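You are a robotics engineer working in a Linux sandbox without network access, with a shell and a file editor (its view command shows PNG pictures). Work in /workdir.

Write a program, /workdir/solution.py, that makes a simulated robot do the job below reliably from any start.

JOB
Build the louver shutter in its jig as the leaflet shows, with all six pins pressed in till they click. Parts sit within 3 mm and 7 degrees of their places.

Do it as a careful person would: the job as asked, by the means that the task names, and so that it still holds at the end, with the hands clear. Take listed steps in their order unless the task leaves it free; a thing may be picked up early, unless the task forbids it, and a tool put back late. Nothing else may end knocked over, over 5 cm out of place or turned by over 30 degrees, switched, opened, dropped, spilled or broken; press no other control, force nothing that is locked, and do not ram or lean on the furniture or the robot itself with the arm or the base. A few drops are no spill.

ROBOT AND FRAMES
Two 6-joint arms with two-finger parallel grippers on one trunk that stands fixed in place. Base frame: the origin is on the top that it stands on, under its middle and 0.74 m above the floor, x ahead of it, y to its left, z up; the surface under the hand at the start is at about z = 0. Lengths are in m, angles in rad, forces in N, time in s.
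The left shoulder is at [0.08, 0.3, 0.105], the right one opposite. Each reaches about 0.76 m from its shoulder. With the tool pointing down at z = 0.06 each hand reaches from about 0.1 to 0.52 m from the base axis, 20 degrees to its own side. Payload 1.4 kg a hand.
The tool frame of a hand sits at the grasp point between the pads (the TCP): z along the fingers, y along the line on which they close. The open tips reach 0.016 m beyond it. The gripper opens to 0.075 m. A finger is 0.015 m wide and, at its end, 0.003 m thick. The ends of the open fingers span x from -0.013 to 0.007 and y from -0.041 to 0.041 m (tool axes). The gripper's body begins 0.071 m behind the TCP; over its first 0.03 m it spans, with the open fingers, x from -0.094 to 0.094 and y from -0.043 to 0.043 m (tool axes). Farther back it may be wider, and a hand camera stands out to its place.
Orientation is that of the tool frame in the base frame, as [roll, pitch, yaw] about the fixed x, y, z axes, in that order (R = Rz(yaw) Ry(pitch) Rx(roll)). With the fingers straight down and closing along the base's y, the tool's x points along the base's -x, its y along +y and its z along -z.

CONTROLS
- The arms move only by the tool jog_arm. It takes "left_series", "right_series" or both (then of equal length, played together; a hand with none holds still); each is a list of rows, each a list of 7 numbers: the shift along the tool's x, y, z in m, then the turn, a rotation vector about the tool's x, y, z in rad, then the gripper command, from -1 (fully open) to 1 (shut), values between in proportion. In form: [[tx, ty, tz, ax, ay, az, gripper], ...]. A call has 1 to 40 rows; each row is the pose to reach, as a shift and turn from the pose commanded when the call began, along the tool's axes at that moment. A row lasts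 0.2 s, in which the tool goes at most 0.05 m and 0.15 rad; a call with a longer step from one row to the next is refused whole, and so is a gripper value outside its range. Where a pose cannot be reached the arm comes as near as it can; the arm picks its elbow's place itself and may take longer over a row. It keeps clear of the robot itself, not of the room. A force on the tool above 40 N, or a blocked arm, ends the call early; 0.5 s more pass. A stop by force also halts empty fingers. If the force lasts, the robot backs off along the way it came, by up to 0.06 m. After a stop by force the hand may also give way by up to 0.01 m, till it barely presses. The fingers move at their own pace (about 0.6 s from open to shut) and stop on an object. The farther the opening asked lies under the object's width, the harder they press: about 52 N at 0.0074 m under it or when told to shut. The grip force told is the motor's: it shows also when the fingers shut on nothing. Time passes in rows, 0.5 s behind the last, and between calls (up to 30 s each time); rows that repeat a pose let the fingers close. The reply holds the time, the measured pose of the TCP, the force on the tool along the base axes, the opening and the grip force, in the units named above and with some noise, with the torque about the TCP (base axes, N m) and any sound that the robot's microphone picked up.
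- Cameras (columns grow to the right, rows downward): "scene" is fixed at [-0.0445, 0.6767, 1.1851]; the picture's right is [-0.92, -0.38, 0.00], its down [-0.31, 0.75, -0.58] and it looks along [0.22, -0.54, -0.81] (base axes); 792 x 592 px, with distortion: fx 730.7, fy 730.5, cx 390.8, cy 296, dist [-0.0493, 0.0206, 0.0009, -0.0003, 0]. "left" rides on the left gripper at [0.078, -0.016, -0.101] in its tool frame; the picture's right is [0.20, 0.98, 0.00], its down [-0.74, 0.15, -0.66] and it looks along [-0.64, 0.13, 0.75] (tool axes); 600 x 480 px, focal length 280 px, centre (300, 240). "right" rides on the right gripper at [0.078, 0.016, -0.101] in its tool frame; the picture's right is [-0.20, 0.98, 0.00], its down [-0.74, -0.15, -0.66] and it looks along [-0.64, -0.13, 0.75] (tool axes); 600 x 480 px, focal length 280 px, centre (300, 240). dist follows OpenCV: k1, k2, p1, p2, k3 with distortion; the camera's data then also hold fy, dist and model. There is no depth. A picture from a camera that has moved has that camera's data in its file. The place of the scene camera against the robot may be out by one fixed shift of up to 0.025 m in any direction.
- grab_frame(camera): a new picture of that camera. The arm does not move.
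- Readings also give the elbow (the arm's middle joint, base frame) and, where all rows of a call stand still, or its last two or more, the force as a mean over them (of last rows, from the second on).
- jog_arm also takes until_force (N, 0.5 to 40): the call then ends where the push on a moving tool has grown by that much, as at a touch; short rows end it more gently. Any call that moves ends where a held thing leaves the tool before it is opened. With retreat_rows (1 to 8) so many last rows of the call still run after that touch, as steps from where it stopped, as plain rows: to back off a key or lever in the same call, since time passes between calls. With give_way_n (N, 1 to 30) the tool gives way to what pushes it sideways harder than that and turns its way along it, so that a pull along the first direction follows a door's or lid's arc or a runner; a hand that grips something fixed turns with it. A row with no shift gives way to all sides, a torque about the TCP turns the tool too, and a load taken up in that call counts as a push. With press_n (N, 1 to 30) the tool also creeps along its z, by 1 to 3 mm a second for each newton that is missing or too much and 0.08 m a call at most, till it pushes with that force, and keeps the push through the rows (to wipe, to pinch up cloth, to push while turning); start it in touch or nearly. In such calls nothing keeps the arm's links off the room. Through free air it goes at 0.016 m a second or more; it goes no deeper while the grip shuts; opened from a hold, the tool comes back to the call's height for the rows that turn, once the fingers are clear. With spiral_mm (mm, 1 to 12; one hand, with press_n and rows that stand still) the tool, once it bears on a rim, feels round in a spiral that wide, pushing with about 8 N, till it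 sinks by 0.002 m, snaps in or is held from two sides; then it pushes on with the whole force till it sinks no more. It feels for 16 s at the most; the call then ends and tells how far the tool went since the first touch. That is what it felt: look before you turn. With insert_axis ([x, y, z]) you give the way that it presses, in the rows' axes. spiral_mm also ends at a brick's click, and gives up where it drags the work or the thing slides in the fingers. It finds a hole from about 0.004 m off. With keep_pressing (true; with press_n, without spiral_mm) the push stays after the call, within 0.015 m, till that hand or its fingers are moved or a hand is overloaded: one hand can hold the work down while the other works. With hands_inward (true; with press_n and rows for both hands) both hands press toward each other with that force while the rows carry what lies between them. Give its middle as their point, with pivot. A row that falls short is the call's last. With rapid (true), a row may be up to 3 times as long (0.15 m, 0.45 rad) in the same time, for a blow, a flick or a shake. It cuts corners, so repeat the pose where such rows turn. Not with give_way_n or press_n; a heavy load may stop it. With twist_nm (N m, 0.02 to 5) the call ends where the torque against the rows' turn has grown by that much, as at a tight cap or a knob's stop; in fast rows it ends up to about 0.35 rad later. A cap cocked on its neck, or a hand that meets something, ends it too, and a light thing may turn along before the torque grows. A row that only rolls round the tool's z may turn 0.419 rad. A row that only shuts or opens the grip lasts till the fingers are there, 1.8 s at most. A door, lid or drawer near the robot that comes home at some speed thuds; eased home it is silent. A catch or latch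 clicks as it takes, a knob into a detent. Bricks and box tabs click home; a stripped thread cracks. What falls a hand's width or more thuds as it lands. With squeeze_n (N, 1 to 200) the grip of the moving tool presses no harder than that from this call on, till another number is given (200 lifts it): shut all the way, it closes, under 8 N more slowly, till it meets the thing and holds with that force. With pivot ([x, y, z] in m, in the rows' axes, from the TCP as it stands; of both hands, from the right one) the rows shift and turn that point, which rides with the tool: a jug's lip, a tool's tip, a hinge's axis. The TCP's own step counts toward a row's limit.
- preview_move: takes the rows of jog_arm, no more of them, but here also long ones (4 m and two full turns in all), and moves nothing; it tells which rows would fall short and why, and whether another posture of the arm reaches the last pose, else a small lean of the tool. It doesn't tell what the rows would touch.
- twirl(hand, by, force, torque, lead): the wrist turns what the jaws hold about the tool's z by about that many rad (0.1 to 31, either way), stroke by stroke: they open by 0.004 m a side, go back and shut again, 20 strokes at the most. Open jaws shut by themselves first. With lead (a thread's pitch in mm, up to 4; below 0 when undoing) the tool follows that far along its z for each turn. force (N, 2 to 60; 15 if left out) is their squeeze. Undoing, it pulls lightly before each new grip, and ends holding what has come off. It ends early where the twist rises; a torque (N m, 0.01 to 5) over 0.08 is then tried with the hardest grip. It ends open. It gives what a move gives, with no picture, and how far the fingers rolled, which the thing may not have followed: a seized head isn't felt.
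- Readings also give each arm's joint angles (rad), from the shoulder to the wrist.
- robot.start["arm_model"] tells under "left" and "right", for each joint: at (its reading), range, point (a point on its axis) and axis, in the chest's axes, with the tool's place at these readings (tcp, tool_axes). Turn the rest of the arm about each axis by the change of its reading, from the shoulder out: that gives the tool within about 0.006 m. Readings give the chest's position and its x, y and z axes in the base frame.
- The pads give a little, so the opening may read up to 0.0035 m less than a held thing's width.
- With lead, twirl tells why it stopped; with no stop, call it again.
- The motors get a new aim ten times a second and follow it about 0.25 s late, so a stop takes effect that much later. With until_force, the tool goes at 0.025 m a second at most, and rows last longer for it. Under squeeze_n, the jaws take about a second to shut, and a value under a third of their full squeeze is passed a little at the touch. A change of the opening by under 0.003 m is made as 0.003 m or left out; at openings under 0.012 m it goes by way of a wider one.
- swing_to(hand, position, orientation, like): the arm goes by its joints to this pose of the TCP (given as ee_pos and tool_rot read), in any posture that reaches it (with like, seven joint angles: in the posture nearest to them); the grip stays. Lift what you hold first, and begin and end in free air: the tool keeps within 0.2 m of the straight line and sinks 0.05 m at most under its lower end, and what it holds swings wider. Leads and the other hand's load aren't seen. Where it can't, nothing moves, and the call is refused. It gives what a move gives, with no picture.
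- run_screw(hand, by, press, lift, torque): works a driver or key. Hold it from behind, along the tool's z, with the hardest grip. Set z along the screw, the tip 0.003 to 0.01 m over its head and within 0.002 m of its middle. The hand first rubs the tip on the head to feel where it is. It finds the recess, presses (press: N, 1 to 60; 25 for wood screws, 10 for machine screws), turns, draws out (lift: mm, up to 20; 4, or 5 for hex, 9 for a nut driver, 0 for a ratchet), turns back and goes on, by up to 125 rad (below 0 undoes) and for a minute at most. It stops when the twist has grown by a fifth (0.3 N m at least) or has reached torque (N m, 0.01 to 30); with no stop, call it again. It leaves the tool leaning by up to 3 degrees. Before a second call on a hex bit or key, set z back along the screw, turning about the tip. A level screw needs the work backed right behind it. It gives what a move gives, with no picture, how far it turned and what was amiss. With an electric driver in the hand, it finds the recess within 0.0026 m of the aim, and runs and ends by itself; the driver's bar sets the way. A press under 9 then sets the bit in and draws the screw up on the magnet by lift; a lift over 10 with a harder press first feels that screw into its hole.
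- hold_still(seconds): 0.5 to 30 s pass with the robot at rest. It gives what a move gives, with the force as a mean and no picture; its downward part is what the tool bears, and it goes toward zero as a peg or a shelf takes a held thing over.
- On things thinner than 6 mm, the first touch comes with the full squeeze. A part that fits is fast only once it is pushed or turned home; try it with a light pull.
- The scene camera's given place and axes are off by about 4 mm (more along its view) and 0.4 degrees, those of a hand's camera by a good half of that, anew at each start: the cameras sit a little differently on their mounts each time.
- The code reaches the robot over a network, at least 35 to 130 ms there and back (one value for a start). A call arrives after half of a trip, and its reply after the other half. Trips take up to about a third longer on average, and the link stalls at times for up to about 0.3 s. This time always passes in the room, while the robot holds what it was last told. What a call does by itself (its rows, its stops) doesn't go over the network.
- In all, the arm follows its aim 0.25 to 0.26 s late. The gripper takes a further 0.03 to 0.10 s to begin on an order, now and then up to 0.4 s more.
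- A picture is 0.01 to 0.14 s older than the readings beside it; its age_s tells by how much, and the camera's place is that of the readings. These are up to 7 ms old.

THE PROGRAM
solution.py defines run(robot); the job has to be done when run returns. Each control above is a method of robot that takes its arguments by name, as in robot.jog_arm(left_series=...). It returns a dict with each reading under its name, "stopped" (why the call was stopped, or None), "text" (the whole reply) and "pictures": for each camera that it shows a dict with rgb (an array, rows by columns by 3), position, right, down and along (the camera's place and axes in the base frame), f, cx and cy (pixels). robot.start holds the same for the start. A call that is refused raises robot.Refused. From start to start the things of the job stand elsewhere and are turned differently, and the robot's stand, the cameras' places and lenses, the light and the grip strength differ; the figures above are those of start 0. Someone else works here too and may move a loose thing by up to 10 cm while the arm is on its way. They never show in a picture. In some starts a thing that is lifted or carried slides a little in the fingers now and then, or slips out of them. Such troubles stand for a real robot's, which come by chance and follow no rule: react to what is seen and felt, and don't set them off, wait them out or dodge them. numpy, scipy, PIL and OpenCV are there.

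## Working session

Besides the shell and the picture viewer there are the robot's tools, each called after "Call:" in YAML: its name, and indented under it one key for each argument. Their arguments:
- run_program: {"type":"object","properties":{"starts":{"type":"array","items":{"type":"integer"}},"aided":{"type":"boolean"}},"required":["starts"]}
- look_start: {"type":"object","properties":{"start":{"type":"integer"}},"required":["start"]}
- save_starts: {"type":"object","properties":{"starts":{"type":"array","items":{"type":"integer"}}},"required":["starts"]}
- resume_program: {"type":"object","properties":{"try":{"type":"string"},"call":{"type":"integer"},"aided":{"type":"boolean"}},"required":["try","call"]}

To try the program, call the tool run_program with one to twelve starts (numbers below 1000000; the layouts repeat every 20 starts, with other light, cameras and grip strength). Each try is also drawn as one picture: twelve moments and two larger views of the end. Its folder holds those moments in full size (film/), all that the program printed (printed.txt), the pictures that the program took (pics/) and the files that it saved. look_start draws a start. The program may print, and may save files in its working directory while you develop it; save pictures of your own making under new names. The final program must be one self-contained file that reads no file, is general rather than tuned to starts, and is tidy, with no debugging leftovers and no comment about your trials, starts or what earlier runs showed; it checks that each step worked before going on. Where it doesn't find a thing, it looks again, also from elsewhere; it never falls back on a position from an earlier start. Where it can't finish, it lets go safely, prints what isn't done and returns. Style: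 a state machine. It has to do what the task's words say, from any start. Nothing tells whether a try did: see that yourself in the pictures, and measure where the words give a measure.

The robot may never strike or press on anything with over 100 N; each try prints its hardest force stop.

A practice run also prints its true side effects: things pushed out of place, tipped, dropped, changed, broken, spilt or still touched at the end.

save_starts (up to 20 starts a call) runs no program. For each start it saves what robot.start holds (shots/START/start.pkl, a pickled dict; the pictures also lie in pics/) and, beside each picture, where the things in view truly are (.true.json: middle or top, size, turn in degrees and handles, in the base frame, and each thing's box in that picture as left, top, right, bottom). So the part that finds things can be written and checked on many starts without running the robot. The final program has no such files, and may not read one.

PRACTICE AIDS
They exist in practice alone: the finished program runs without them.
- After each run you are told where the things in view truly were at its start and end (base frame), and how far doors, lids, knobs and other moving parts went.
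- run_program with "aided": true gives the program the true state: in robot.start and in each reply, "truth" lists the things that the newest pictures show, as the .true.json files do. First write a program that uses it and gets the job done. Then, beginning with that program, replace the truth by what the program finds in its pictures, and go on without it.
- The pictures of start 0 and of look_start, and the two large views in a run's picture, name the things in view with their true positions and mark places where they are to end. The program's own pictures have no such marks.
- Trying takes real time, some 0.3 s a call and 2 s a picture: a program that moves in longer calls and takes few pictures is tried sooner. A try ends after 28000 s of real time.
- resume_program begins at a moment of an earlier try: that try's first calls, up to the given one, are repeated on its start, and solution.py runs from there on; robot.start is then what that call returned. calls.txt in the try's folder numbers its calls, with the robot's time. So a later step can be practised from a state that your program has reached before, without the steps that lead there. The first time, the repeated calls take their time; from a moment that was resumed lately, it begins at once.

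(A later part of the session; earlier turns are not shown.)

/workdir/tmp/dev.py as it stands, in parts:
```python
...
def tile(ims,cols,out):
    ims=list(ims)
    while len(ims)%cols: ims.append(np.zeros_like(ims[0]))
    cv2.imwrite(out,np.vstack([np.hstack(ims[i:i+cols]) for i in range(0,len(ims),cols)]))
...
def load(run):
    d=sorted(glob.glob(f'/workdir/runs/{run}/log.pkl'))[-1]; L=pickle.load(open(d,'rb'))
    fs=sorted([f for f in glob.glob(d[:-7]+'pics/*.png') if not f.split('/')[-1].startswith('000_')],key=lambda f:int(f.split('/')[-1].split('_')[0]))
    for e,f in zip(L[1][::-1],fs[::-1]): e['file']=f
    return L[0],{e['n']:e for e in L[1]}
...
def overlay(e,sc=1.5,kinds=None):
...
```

```bash
cd /workdir/tmp; export OMP_NUM_THREADS=1; cat v.py; awk '/FETCH.*strip 1/{f=1} f' ../runs/023_start27/log.txt | head -42 | cut -c1-150; rm -f a.png; python - <<'EOF'
from dev import *
ims=[]
for r,n in (('25',309),('25',326),('27',322),('27',328),('20',341),('26',344)):
    L,V=load('023_start'+r); n=min(V,key=lambda k:abs(k-n)); ims.append(overlay(V[n],1.1))
tile(ims,3,'a.png')
EOF
```

```text
from dev import *
# v.py run cols scale idx... [k=kinds] [c=x0,y0,x1,y1]
LOG,V=load(sys.argv[1]); a=[x for x in sys.argv[4:] if '=' not in x]; o=dict(x.split('=') for x in sys.argv[4:] if '=' in x); sc=float(sys.argv[3])
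if not a: print([(e['tag'],e['n']) for e in V.values()]); sys.exit()
ims=[overlay(V[int(i)],sc,o['k'].split(',') if 'k' in o else None) if o.get('k')!='none' else draw(mkview(V[int(i)])[0],[],sc) for i in a]
if 'c' in o:
    x0,y0,x1,y1=(int(int(x)*sc) for x in o['c'].split(',')); ims=[im[y0:y1,x0:x1].copy() for im in ims]
    for im,i in zip(ims,a): cv2.putText(im,'%s %s'%(V[int(i)]['tag'],V[int(i)]['n']),(5,18),0,0.6,(0,255,255),2)
tile(ims,int(sys.argv[2]),'a.png')
311 FETCH t=791 cpu=35 strip 1 
311   plan right sides 0.48 [147.0 0.0 27.4] [0.00 0.30 -0.96]
313    r sight<pick_up<pick_up<fetch< orient ok 269 0.95 [0.1 -0.4 -0.0 0.0 0.0 -0.0]
313       strip at [147.1 0.4 27.6] ok 108 0.85 82 / 106 0.83 83 [0.1 0.4 0.2 -0.1 -0.1 0.1]
314    r settle<pick_up<pick_up<fetch miss [1.9 0.9 0.5 0.3 -0.1 -0.3] F [-4.6 -2.9 -0.9] 0.0458
315    r settle<pick_up<pick_up<fetch miss [0.1 0.0 -0.2 0.1 0.0 0.1] F [-1.8 -1.7 -1.0] 0.0458
316    r sight<pick_up<pick_up<fetch< orient ok 223 0.92 [0.0 -0.3 -0.3 -0.0 0.0 0.0]
316       strip at [147.3 0.4 27.7] ok 127 1.00 122 / 128 1.00 126 [0.1 -0.0 0.1 0.0 -0.0 -0.1]
317    r pick_up<pick_up<fetch miss [1.6 0.9 0.5 0.1 -0.2 -0.0] F [-3.9 -2.7 -1.3] 0.0458
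320    r pick_up<pick_up<fetch orient ok 256 0.94 [-0.5 0.7 -0.0 -0.0 -0.0 0.1]
320       strip held ok 74 0.76 46 / 85 0.88 68 [-15.1 -0.4 6.1 0.2 0.9 0.2]
320 ROUTE t=811 cpu=36 strip 1 
320 FIT t=811 cpu=36 strip 1 
322    r check<approach<strip<fit<fit orient ok 111 0.92 [-0.5 -0.3 -0.5 -0.1 0.1 0.1]
322       strip held ok 83 0.85 64 / 85 0.89 75 [0.2 -0.1 -0.0 0.0 -0.0 0.0]
323    r settle<approach<strip<fit<fi miss [-0.0 -0.8 0.7 -0.2 0.2 -0.1] F [0.5 -0.6 -0.5] 0.0309
324    r settle<approach<strip<fit<fi miss [0.3 -1.1 0.4 -0.2 0.1 -0.1] F [-0.5 -0.5 -0.2] 0.0309
325    r settle<approach<strip<fit<fi miss [0.0 -0.2 0.3 0.0 -0.0 0.0] F [-0.7 -1.1 -0.9] 0.0309
326    r check<approach<strip<fit<fit orient ok 110 0.96 [-0.3 0.1 -0.1 -0.0 0.0 0.1]
326       strip held ok 80 0.82 55 / 84 0.87 68 [5.6 0.2 -0.4 -0.1 -0.2 -0.1]
327    r push<strip<fit<fit miss [-2.0 -1.3 0.7 0.0 0.4 -0.2] F [-2.5 -3.4 5.4] 0.0309
329 CHECK t=835 cpu=37 strip 1 
330    r check orient ok 120 0.95 [-0.4 0.0 -0.2 -0.0 0.0 0.1]
330       strip at [-84.4 -0.4 44.2] ok 91 0.73 45 / 108 0.87 82 [-2.0 -1.5 -0.0 -1.0 -0.6 0.2]
330 JUDGE t=835 cpu=37 strip 1 
330   OFF strip 1 [-1.5 2.0 -0.0 -0.6 1.0 0.2] [2.6 3.6]
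330 PRESS t=835 cpu=37 strip 1 
332    r press<press orient ok 157 0.95 [0.5 -0.2 -0.1 -0.0 0.0 -0.1]
333    r settle<press<press miss [-0.1 -1.4 -1.1 -0.1 0.0 0.1] F [-0.5 -1.6 -1.8] 0.0
334    r settle<press<press miss [-0.1 0.3 -0.3 0.0 0.0 -0.0] F [-0.4 -0.9 -1.6] 0.0
335    r press<press miss [-0.5 0.2 2.0 0.2 -0.1 -0.1] F [-1.1 -2.2 2.3] 0.0
336 CHECK t=850 cpu=37 strip 1 
337    r check orient ok 156 0.98 [-0.0 -0.3 -0.7 -0.1 0.1 -0.1]
337       strip at [-83.8 -1.9 42.1] ok 132 0.78 81 / 149 0.90 125 [-0.5 -2.7 -2.1 -0.6 -3.5 0.0]
337 JUDGE t=850 cpu=37 strip 1 
337   OFF strip 1 [-2.7 0.4 -2.1 -3.5 0.6 0.0] [2.7 0.8]
337 CHOOSE t=850 cpu=37 strip 1 
337 FETCH t=850 cpu=38 strip 2 
337   plan right sides 0.72 [211.0 0.0 27.4] [0.00 0.39 -0.92]
339    r sight<pick_up<pick_up<fetch< orient ok 280 0.84 [-2.7 1.2 -2.1 -0.3 0.4 0.3]
339       strip at [211.5 0.1 28.0] ok 108 0.87 85 / 107 0.86 87 [0.5 0.1 0.6 -0.4 -0.4 0.1]
340    r settle<pick_up<pick_up<fetch miss [-0.3 0.5 -0.2 0.1 0.0 -0.1] F [3.0 1.7 0.4] 0.0462
```

View /workdir/tmp/a.png

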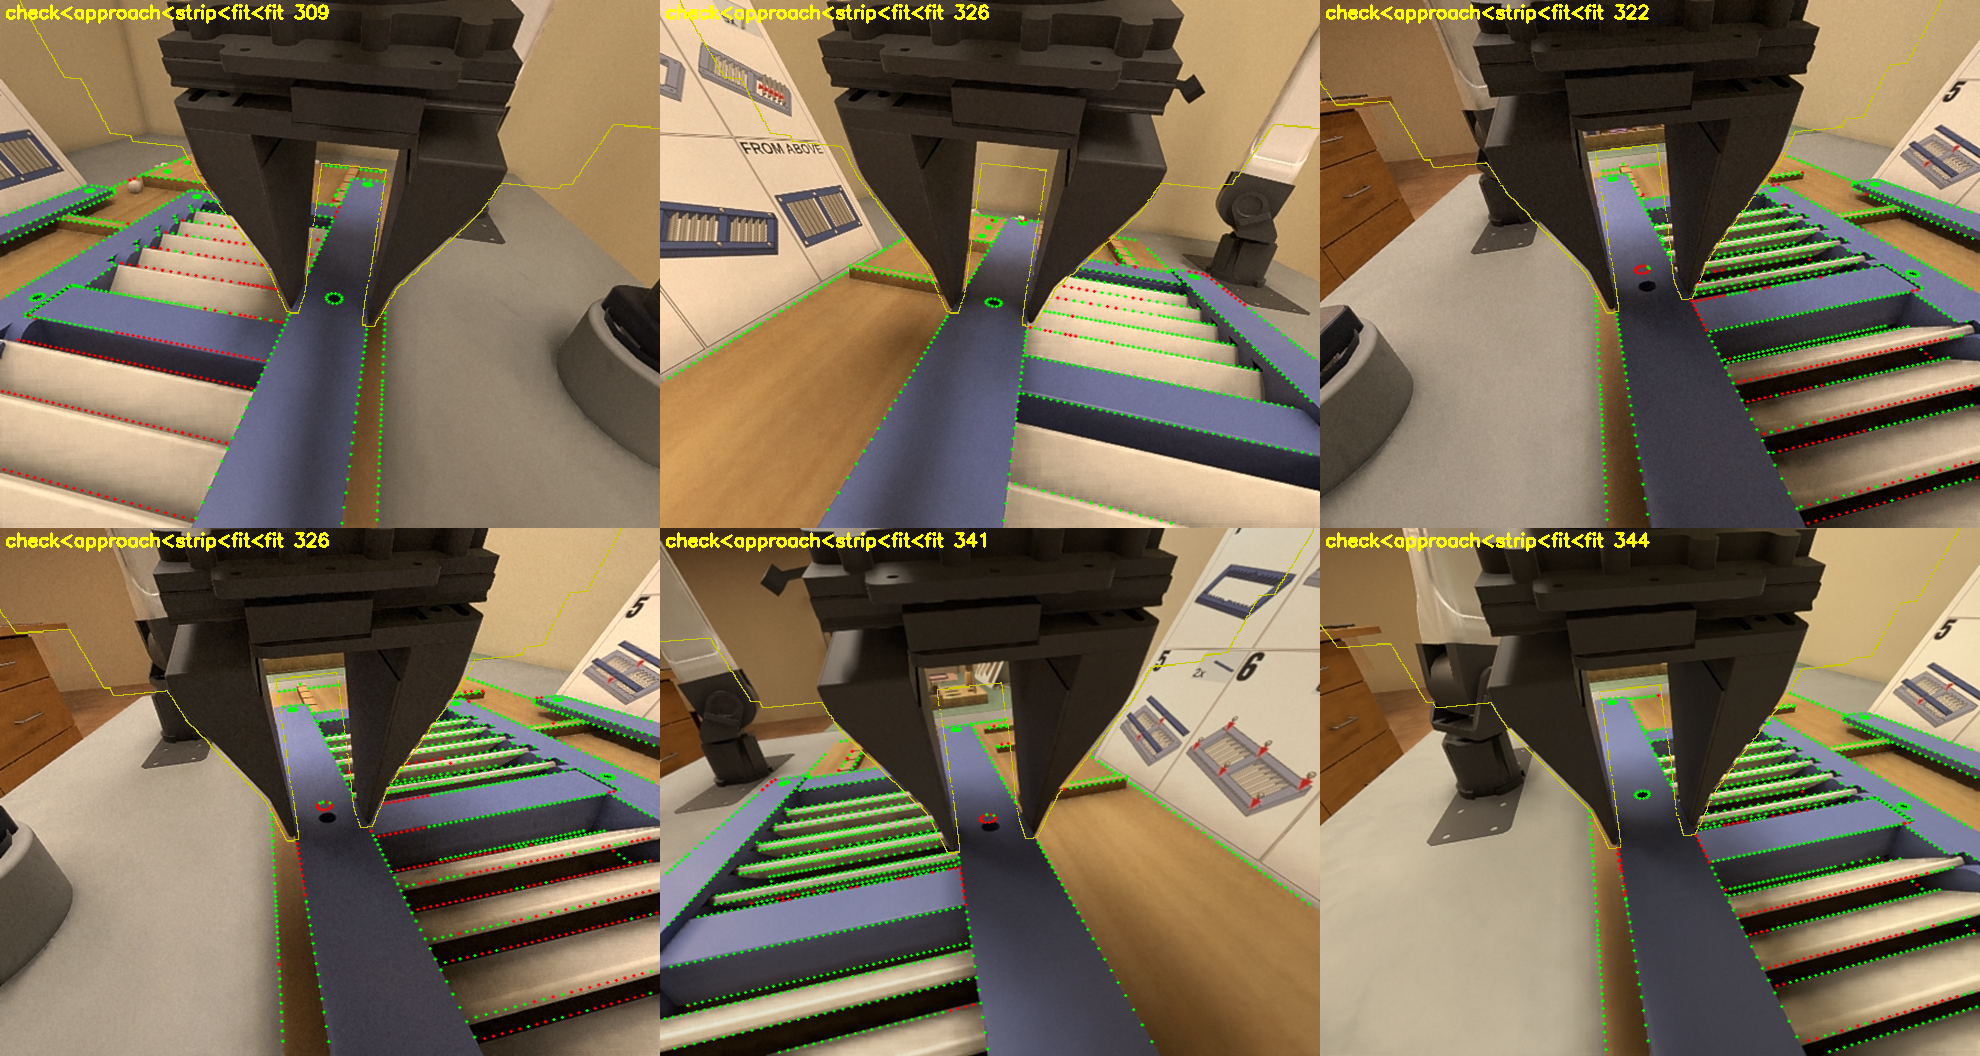

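```bash
cd /workdir; wc -l src/*; cat src/a_geometry.py src/b_model.py
```

```text
   173 src/a_geometry.py
   167 src/b_model.py
   485 src/c_vision.py
   160 src/d_chain.py
   277 src/e_arm.py
   294 src/f_plan.py
   308 src/g_skills.py
   274 src/h_machine.py
  2138 total
from contextlib import contextmanager
from copy import copy
from functools import lru_cache
from itertools import product

import cv2
import numpy as np
from scipy.ndimage import gaussian_filter1d, maximum_filter1d
from scipy.spatial.transform import Rotation

MM = 0.001
DEG = np.pi / 180
X, Y, Z = np.eye(3)
DOWN = np.diag([-1.0, 1.0, -1.0])
SIDES = (-1, 1)
RANDOM = np.random.default_rng(0)


# ---------------------------------------------------------------- rigid motions

def turn(vector):
    return cv2.Rodrigues(np.asarray(vector, float))[0]


def turn_of(matrix):
    return Rotation.from_matrix(matrix).as_rotvec()


def turns(axis, angles):
    cross, angles = np.cross(np.eye(3), axis), np.asarray(angles)[..., None, None]
    return np.eye(3) + np.sin(angles) * cross + (1 - np.cos(angles)) * (cross @ cross)


def unit(v):
    return v / np.maximum(np.linalg.norm(v, axis=-1, keepdims=True), 1e-12)


def pose(position=(0, 0, 0), rotation=None):
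    T = np.eye(4)
    T[:3, 3] = position
    if rotation is not None:
        T[:3, :3] = rotation
    return T


def poses(positions, rotations):
    T = np.tile(np.eye(4), (len(positions), 1, 1))
    T[:, :3, 3], T[:, :3, :3] = positions, rotations
    return T


def inverse(T):
    return pose(-T[:3, :3].T @ T[:3, 3], T[:3, :3].T)


def apply(T, points):
    return np.asarray(points) @ T[:3, :3].T + T[:3, 3]


def apply_each(stack, points):
    return points @ np.swapaxes(stack[..., :3, :3], -1, -2) + stack[..., None, :3, 3]


def shifted(T, vector):
    return pose(T[:3, 3] + vector, T[:3, :3])


def about(point, delta):
    """The motion that turns by delta[3:] about a point and shifts it by delta[:3]."""
    R = turn(delta[3:])
    return pose(point - R @ point + delta[:3], R)


def gap(A, B):
    """Shift and turn that take pose A to pose B."""
    return np.r_[B[:3, 3] - A[:3, 3], turn_of(B[:3, :3] @ A[:3, :3].T)]


def between(A, B, share):
    return about(A[:3, 3], share * gap(A, B)) @ A


def spread(shift, tilt, axes=None):
    """Covariance of a pose from its deviations in mm and degrees along the given axes."""
    C = np.diag(np.r_[np.broadcast_to(shift, 3) * MM, np.broadcast_to(tilt, 3) * DEG] ** 2)
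    B = np.kron(np.eye(2), np.eye(3) if axes is None else axes)
    return B @ C @ B.T


def upright(yaw=0.0, pitch=0.0):
    """Fingers down, camera behind them as seen along yaw; pitch swings the fingertips ahead."""
    return turn(yaw * Z) @ turn(-pitch * Y) @ DOWN


# ---------------------------------------------------------------- solids

WOOD, CREAM, GREY, BLUE = range(4)
TINTS = np.array([0, 0.42, 0.54, 1.0])      # how much bluer than the wood each material looks


class Shape:
    """Boxes that hide things and points along edges that a camera can find (given in mm)."""

    def __init__(self, material, rounding=0.0):
        self.material, self.rounding = material, rounding * MM
        self.boxes = np.zeros((0, 2, 3))
        self.edges = np.zeros((0, 5, 3))    # point, direction, the two faces' normals, extras
        self.hulls = []                     # points all over each convex piece of a turned part

    def add_edge(self, start, end, face, other_face, recess=False, step=3.0):
        start, end = np.array(start, float), np.array(end, float)
        count = max(int(np.linalg.norm(end - start) / step), 1)
        rows = np.zeros((count, 5, 3))
        rows[:, 0] = (start + np.outer((np.arange(count) + 0.5) / count, end - start)) * MM
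        rows[:, 1:4] = unit(end - start), face, other_face
        rows[:, 4, 0], rows[:, 4, 1], rows[:, 4, 2] = recess, np.arange(count) - count // 2, step * MM
        self.edges = np.concatenate([self.edges, rows])
        return self

    def add_box(self, x, y, z, edges=True, top_only=False, step=3.0):
        span = np.sort(np.array([x, y, z], float), axis=1)
        corner = self.rounding / MM * np.array([0.7, -0.7])
        self.boxes = np.concatenate([self.boxes, span.T[None] * MM])
        for axis in range(3 if edges else 0):
            a, b = sorted(((axis + 1) % 3, (axis + 2) % 3))
            for i, j in ((0, 0), (0, 1), (1, 0), (1, 1)):
                if top_only and (b != 2 or j == 0):
                    continue
                ends = np.zeros((2, 3))
                ends[:, axis], ends[:, a], ends[:, b] = span[axis] + corner, span[a, i], span[b, j]
                self.add_edge(*ends, np.eye(3)[b] * (2 * j - 1), np.eye(3)[a] * (2 * i - 1),
                              step=min(step, np.ptp(ends[:, axis]) / 3.1))
        return self

    def add_hole(self, centre, radius, face=Z):
        for angle in np.arange(12) * np.pi / 6:
            out = np.cos(angle) * X + np.sin(angle) * Y
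            point, along = np.array(centre) + radius * out, np.cross(Z, out)
            self.add_edge(point - along, point + along, face, -out, recess=True)
        return self

    def add_turned(self, *profile):
        angles = np.arange(24) * np.pi / 12
        self.hulls.append(np.array([(r * np.cos(a), r * np.sin(a), z) for z, r in profile for a in angles]) * MM)
        heights, radii = np.transpose(profile)
        side = 0.9 * radii.max() * np.array(SIDES)
        return self.add_box(side, side, (heights.min(), heights.max()), edges=False)

    @property
    def filling(self):
        """Points all through the shape's bounds, in the order of its length."""
        low, high = self.boxes.min((0, 1)), self.boxes.max((0, 1))
        counts = 6 * int(1 + (high - low)[0] / 0.045), 3, 3
        return np.array(list(product(*map(np.linspace, low, high, counts))))

    @property
    def points(self):
        return np.concatenate([self.edges[::3, 0]] + [hull[::3] for hull in self.hulls])


class Body:
    """A shape somewhere; a fixed one serves as a landmark."""

    def __init__(self, kind, shape, place=None, fixed=False):
        self.kind, self.shape, self.fixed = kind, shape, fixed
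        self.pose = np.eye(4) if place is None else place
        self.fitted = False                 # it is in the frame and goes where that goes
        self.aloft = False                  # it is in a hand, lit from any side and with anything behind it
        self.rest = self.pose               # where it last lay
        self.strayed = False                # it has left its holder and may lie askew
        self.doubt = 0.0                    # a cost that puts it behind its like
        self.views = []                     # the pictures by which a pin was found
        self.leeway = 0.0                   # how much closer than usual the fingers may come to its neighbours


# ---------------------------------------------------------------- the kit
# The world frame is the jig's: its origin lies on the table under the middle of the shutter,
# x points away from the robot and y to its left.

BOARD_TOP, FRAME_TOP, BLOCK_TOP = 12.0, 40.7, 27.7                  # mm
STRIP_TOP = FRAME_TOP + 7
BLOCK_MIDDLE = (161.8, -320.0)
LIPS = [first - 24.49 * k for first in (128.54, -41.92) for k in range(5)]      # left bay, right bay
FRAME_PLAY = spread((0.7, 0.7, 0.001), (0.001, 0.001, 0.2))


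def jig_shape():
    shape = Shape(WOOD).add_box((-117.5, 240.8), (-449, 449), (0, BOARD_TOP), top_only=True)
    x, y = BLOCK_MIDDLE

    def add_block(across, along, top):
        shape.add_box(across, along, (BOARD_TOP, top), top_only=True)

    add_block((x - 45, x + 45), (y - 75, y + 75), BLOCK_TOP)
    for s in SIDES:
        for k in (-1, 0, 1):
            shape.add_hole((x + 25 * s, y + 50 * k, BLOCK_TOP), 3.2)
        add_block((x - 25, x + 25), (320 + 45.1 * s, 320 + 54.9 * s), 21.5)
        add_block((126.8, 232), (115 * s, 125 * s), 23.4)
        for t in SIDES:
            add_block((47.1 * t, 62.9 * t), (230 * s, 430 * s), 24.3)
            add_block((101.4 * t, 114.9 * t), (110 * s, 160 * s), 25.4)
            add_block((55 * t, 94.7 * t), (186.3 * s, 200.9 * s), 25.4)
    return shape


def frame_shape():
    shape = Shape(BLUE)
    inner, back, outer, bay, end, pocket = 67.9, 76.9, 100.1, 155.1, 184.9, 14.26
    low, top, end_top = BOARD_TOP, FRAME_TOP, 44.4
    for s in SIDES:
        shape.add_box((s * inner, s * outer), (-end, end), (low, top), edges=False)
        shape.add_box((-inner, inner), (s * bay, s * end), (low, end_top), edges=False)
        shape.add_edge((s * outer, -end, top), (s * outer, end, top), Z, s * X)
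        shape.add_edge((s * outer, -end, low), (s * outer, end, low), -Z, s * X)
        shape.add_edge((s * inner, -bay, low), (s * inner, bay, low), -Z, -s * X)
        shape.add_edge((s * back, -pocket, top), (s * back, pocket, top), Z, -s * X, recess=True)
        for k in (-1, 0, 1):
            shape.add_hole((84 * s, 170 * k, top), 2.96)
        for t in SIDES:
            y = s * (end if t > 0 else bay)
            shape.add_edge((s * inner, t * end, top), (s * outer, t * end, top), Z, t * Y)
            shape.add_edge((s * inner, t * pocket, top), (s * back, t * pocket, top), Z, -t * Y, recess=True)
            shape.add_edge((s * outer, t * end, low), (s * outer, t * end, top), s * X, t * Y)
            shape.add_edge((-inner, y, end_top), (inner, y, end_top), Z, s * t * Y)
            shape.add_edge((-inner, y, low), (inner, y, low), -Z, s * t * Y)
        for k, lip in enumerate(LIPS):
            shape.add_edge((s * inner, lip, top), (s * back, lip, top), Z, -Y, recess=True, step=2.5)
            shape.add_edge((s * back, lip, top), (s * back, lip - 7, top), Z, -s * X, recess=True)
            shape.add_edge((s * inner, lip + 1, top), (s * inner, lip + (10 if k % 5 else 25), top), Z, -s * X, step=2.5)
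    return shape


def plank(material, length, width, height):
    return Shape(material, 1.5 if material == CREAM else 0.7).add_box((-length / 2, length / 2), (-width / 2, width / 2), (-height / 2, height / 2))


def strip_shape():
    shape = plank(BLUE, 370, 32, 7)
    for k in (-1, 0, 1):
        for face in (Z, -Z):
            shape.add_hole(170 * k * X + 3.5 * face, 3.5, face)
    return shape


def place(x, y, z, rotation=None):
    return pose(np.array([x, y, z]) * MM, rotation)


# Every long part has its length along its own x; the fingers close along its y.
SLAT, RAIL, STRIP = plank(CREAM, 152, 5, 31), plank(BLUE, 152, 28, 26), strip_shape()
LEAFLET = Shape(CREAM).add_box((0, 60), (-215, 215), (0, 300), edges=False)
WALL = Shape(WOOD).add_box((-600, 600), (-700, -600), (0, 900), edges=False)
# A pin has its origin under its head and its z from the point to the head.
PIN = Shape(CREAM).add_turned((0, 7.5), (8, 7.5), (9.3, 6), (10.2, 3.5), (10.5, 0)).add_turned((-15.5, 1.1), (-11.8, 2.8), (0, 2.8))
LENGTHWISE = turn(90 * DEG * Z)
RAIL_SEAT = place(0, 0, 27.9)
SLAT_SEATS = [place(0, lip + 7.3, 27.4, turn(45 * DEG * X)) for lip in LIPS]
STRIP_SEATS = [place(84 * s, 0, FRAME_TOP + 3.5, LENGTHWISE) for s in SIDES]
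PIN_SEATS = [place(84 * s, 170 * k, STRIP_TOP) for k in (1, -1, 0) for s in SIDES]


# ---------------------------------------------------------------- the hand (tool frame, mm)

TIP = 15.5 * MM                             # how far the fingers reach beyond the tool point
TIP_CORNERS = np.array([(-5 * MM, 0, TIP), (7 * MM, 0, TIP)])
FULL_OPENING = 75 * MM
FINGER_FRONT = 7.0
FINGER_LEVELS = np.array([                  # z, x of the back edge, thickness
    (15.5, -5, 2.8), (-2.2, -19.7, 5.8), (-12, -28.6, 7.5), (-35.6, -53, 17.3),
    (-45.6, -84, 21.5), (-50, -94, 23.3), (-71, -94, 27)])
FINGER_OUTLINE = np.array([                 # as the hand's camera sees it; y counts from the pad
    (7.11, 23.27, -50), (7.08, 7.51, -12.06), (7, 2.73, 15.04), (7, 0, 14.79),
    (-4.49, 0, 14.91), (-19.68, 0.27, -2.2), (-50.13, 2.44, -35.6)])
HAND_BOXES = (((-94, 20), (-45, 45), (-101, -71)), ((-80, 0), (-35, 35), (-200, -101)), ((20, 98), (-30, 30), (-124, -96)))
WRIST = np.array([(55 * np.cos(a), 55 * np.sin(a), -186) for a in np.arange(8) * np.pi / 4]) * MM      # with the forearm's end
HAND_CORNERS = np.array([corner for box in HAND_BOXES for corner in product(*box)]) * MM


def finger_slice(z, side, opening, step=None):
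    """Points round a finger at one level: its corners, or a point every step mm."""
    back, thickness = (np.interp(-z, -FINGER_LEVELS[:, 0], FINGER_LEVELS[:, k]) for k in (1, 2))
    count = 2 if step is None else int((FINGER_FRONT - back) / step) + 2
    return [(x, side * (opening / MM / 2 + y), z) for x in np.linspace(back, FINGER_FRONT, count) for y in (0, thickness)]


@lru_cache(maxsize=None)
def hand_points(opening_mm):
    levels = (15.5, 12, 8, 4, 0, -5, -12, -20, -28, -35.6, -45.6, -50, -60)
    points = [p for side in SIDES for z in levels for p in finger_slice(z, side, opening_mm * MM, 4 + (15.5 - z) / 6)]
    points += [p for box in HAND_BOXES for p in product(*(np.linspace(*span, n) for span, n in zip(box, (5, 4, 2))))]
    return np.array(points) * MM


@lru_cache(maxsize=None)
def hand_shape(opening_mm):
    shape = Shape(GREY)
    levels = (15.5, 12, 8, 4, 0, -6, -13, -22, -35.6, -50, -71)
    for side, (high, low) in product(SIDES, zip(levels, levels[1:])):
        corners = np.array(finger_slice((2 * low + high) / 3, side, opening_mm * MM))
        shape.add_box(corners[[0, -1], 0], corners[[0, -1], 1], (low, high), edges=False)
    for box in HAND_BOXES:
        shape.add_box(*box, edges=False)
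    return shape


def hand_mask(view, opening):
    """The pixels that the hand covers in a view given in its tool frame."""
    mask = np.zeros(view.rgb.shape[:2], np.uint8)
    hulls = [finger_slice(a, side, opening) + finger_slice(b, side, opening)
             for side in SIDES for a, b in zip(FINGER_LEVELS[:, 0], FINGER_LEVELS[1:, 0])]
    hulls += [list(product((-94, 20), (-47, 47), (-101, -68))), list(product((-94, 12), (-60, 60), (-110, -76))),
              list(product((-94, 12), (0, 50), (-71, -62))), list(product((-94, 12), (-50, 0), (-71, -62)))]
    for hull in hulls:
        cv2.fillConvexPoly(mask, cv2.convexHull(np.rint(view.project(np.array(hull) * MM)).astype(np.int32)), 1)
    return cv2.dilate(mask, np.ones((5, 5))) > 0


def clearance(points, bodies, table=True):
    """Distance from each point to the nearest of the bodies or the table."""
    flat = points.reshape(-1, 3)
    nearest = flat[:, 2] + (0 if table else 1)
    for body in bodies if len(flat) else ():
        local = ((flat - body.pose[:3, 3]) @ body.pose[:3, :3]).T
        bounds = local.min(1), local.max(1)
        for low, high in body.shape.boxes:
            if np.max(np.maximum(low - bounds[1], bounds[0] - high)) < 0.04:
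                outside = np.maximum(low[:, None] - local, local - high[:, None])
                distance = np.sqrt(np.sum(np.maximum(outside, 0) ** 2, 0)) + np.minimum(outside.max(0), 0)
                nearest = np.minimum(nearest, distance)
    return np.minimum(nearest, 0.04).reshape(points.shape[:-1])


def kit():
    """The work place with the frame in its jig, and the long parts where the jig has their holders."""
    return ([Body("jig", jig_shape(), fixed=True), Body("frame", frame_shape(), fixed=True),
             Body("leaflet", LEAFLET, place(238, 0, 0, turn(30 * DEG * Y))), Body("wall", WALL),
             Body("rail", RAIL, place(162, 320, 34.8, LENGTHWISE))]
            + [Body("slat", SLAT, place(0, s * (250 + 40 * k), 27.5)) for s in (1, -1) for k in range(5)]
            + [Body("strip", STRIP, place(x, 0, 27.4, LENGTHWISE)) for x in (147, 211)])
```

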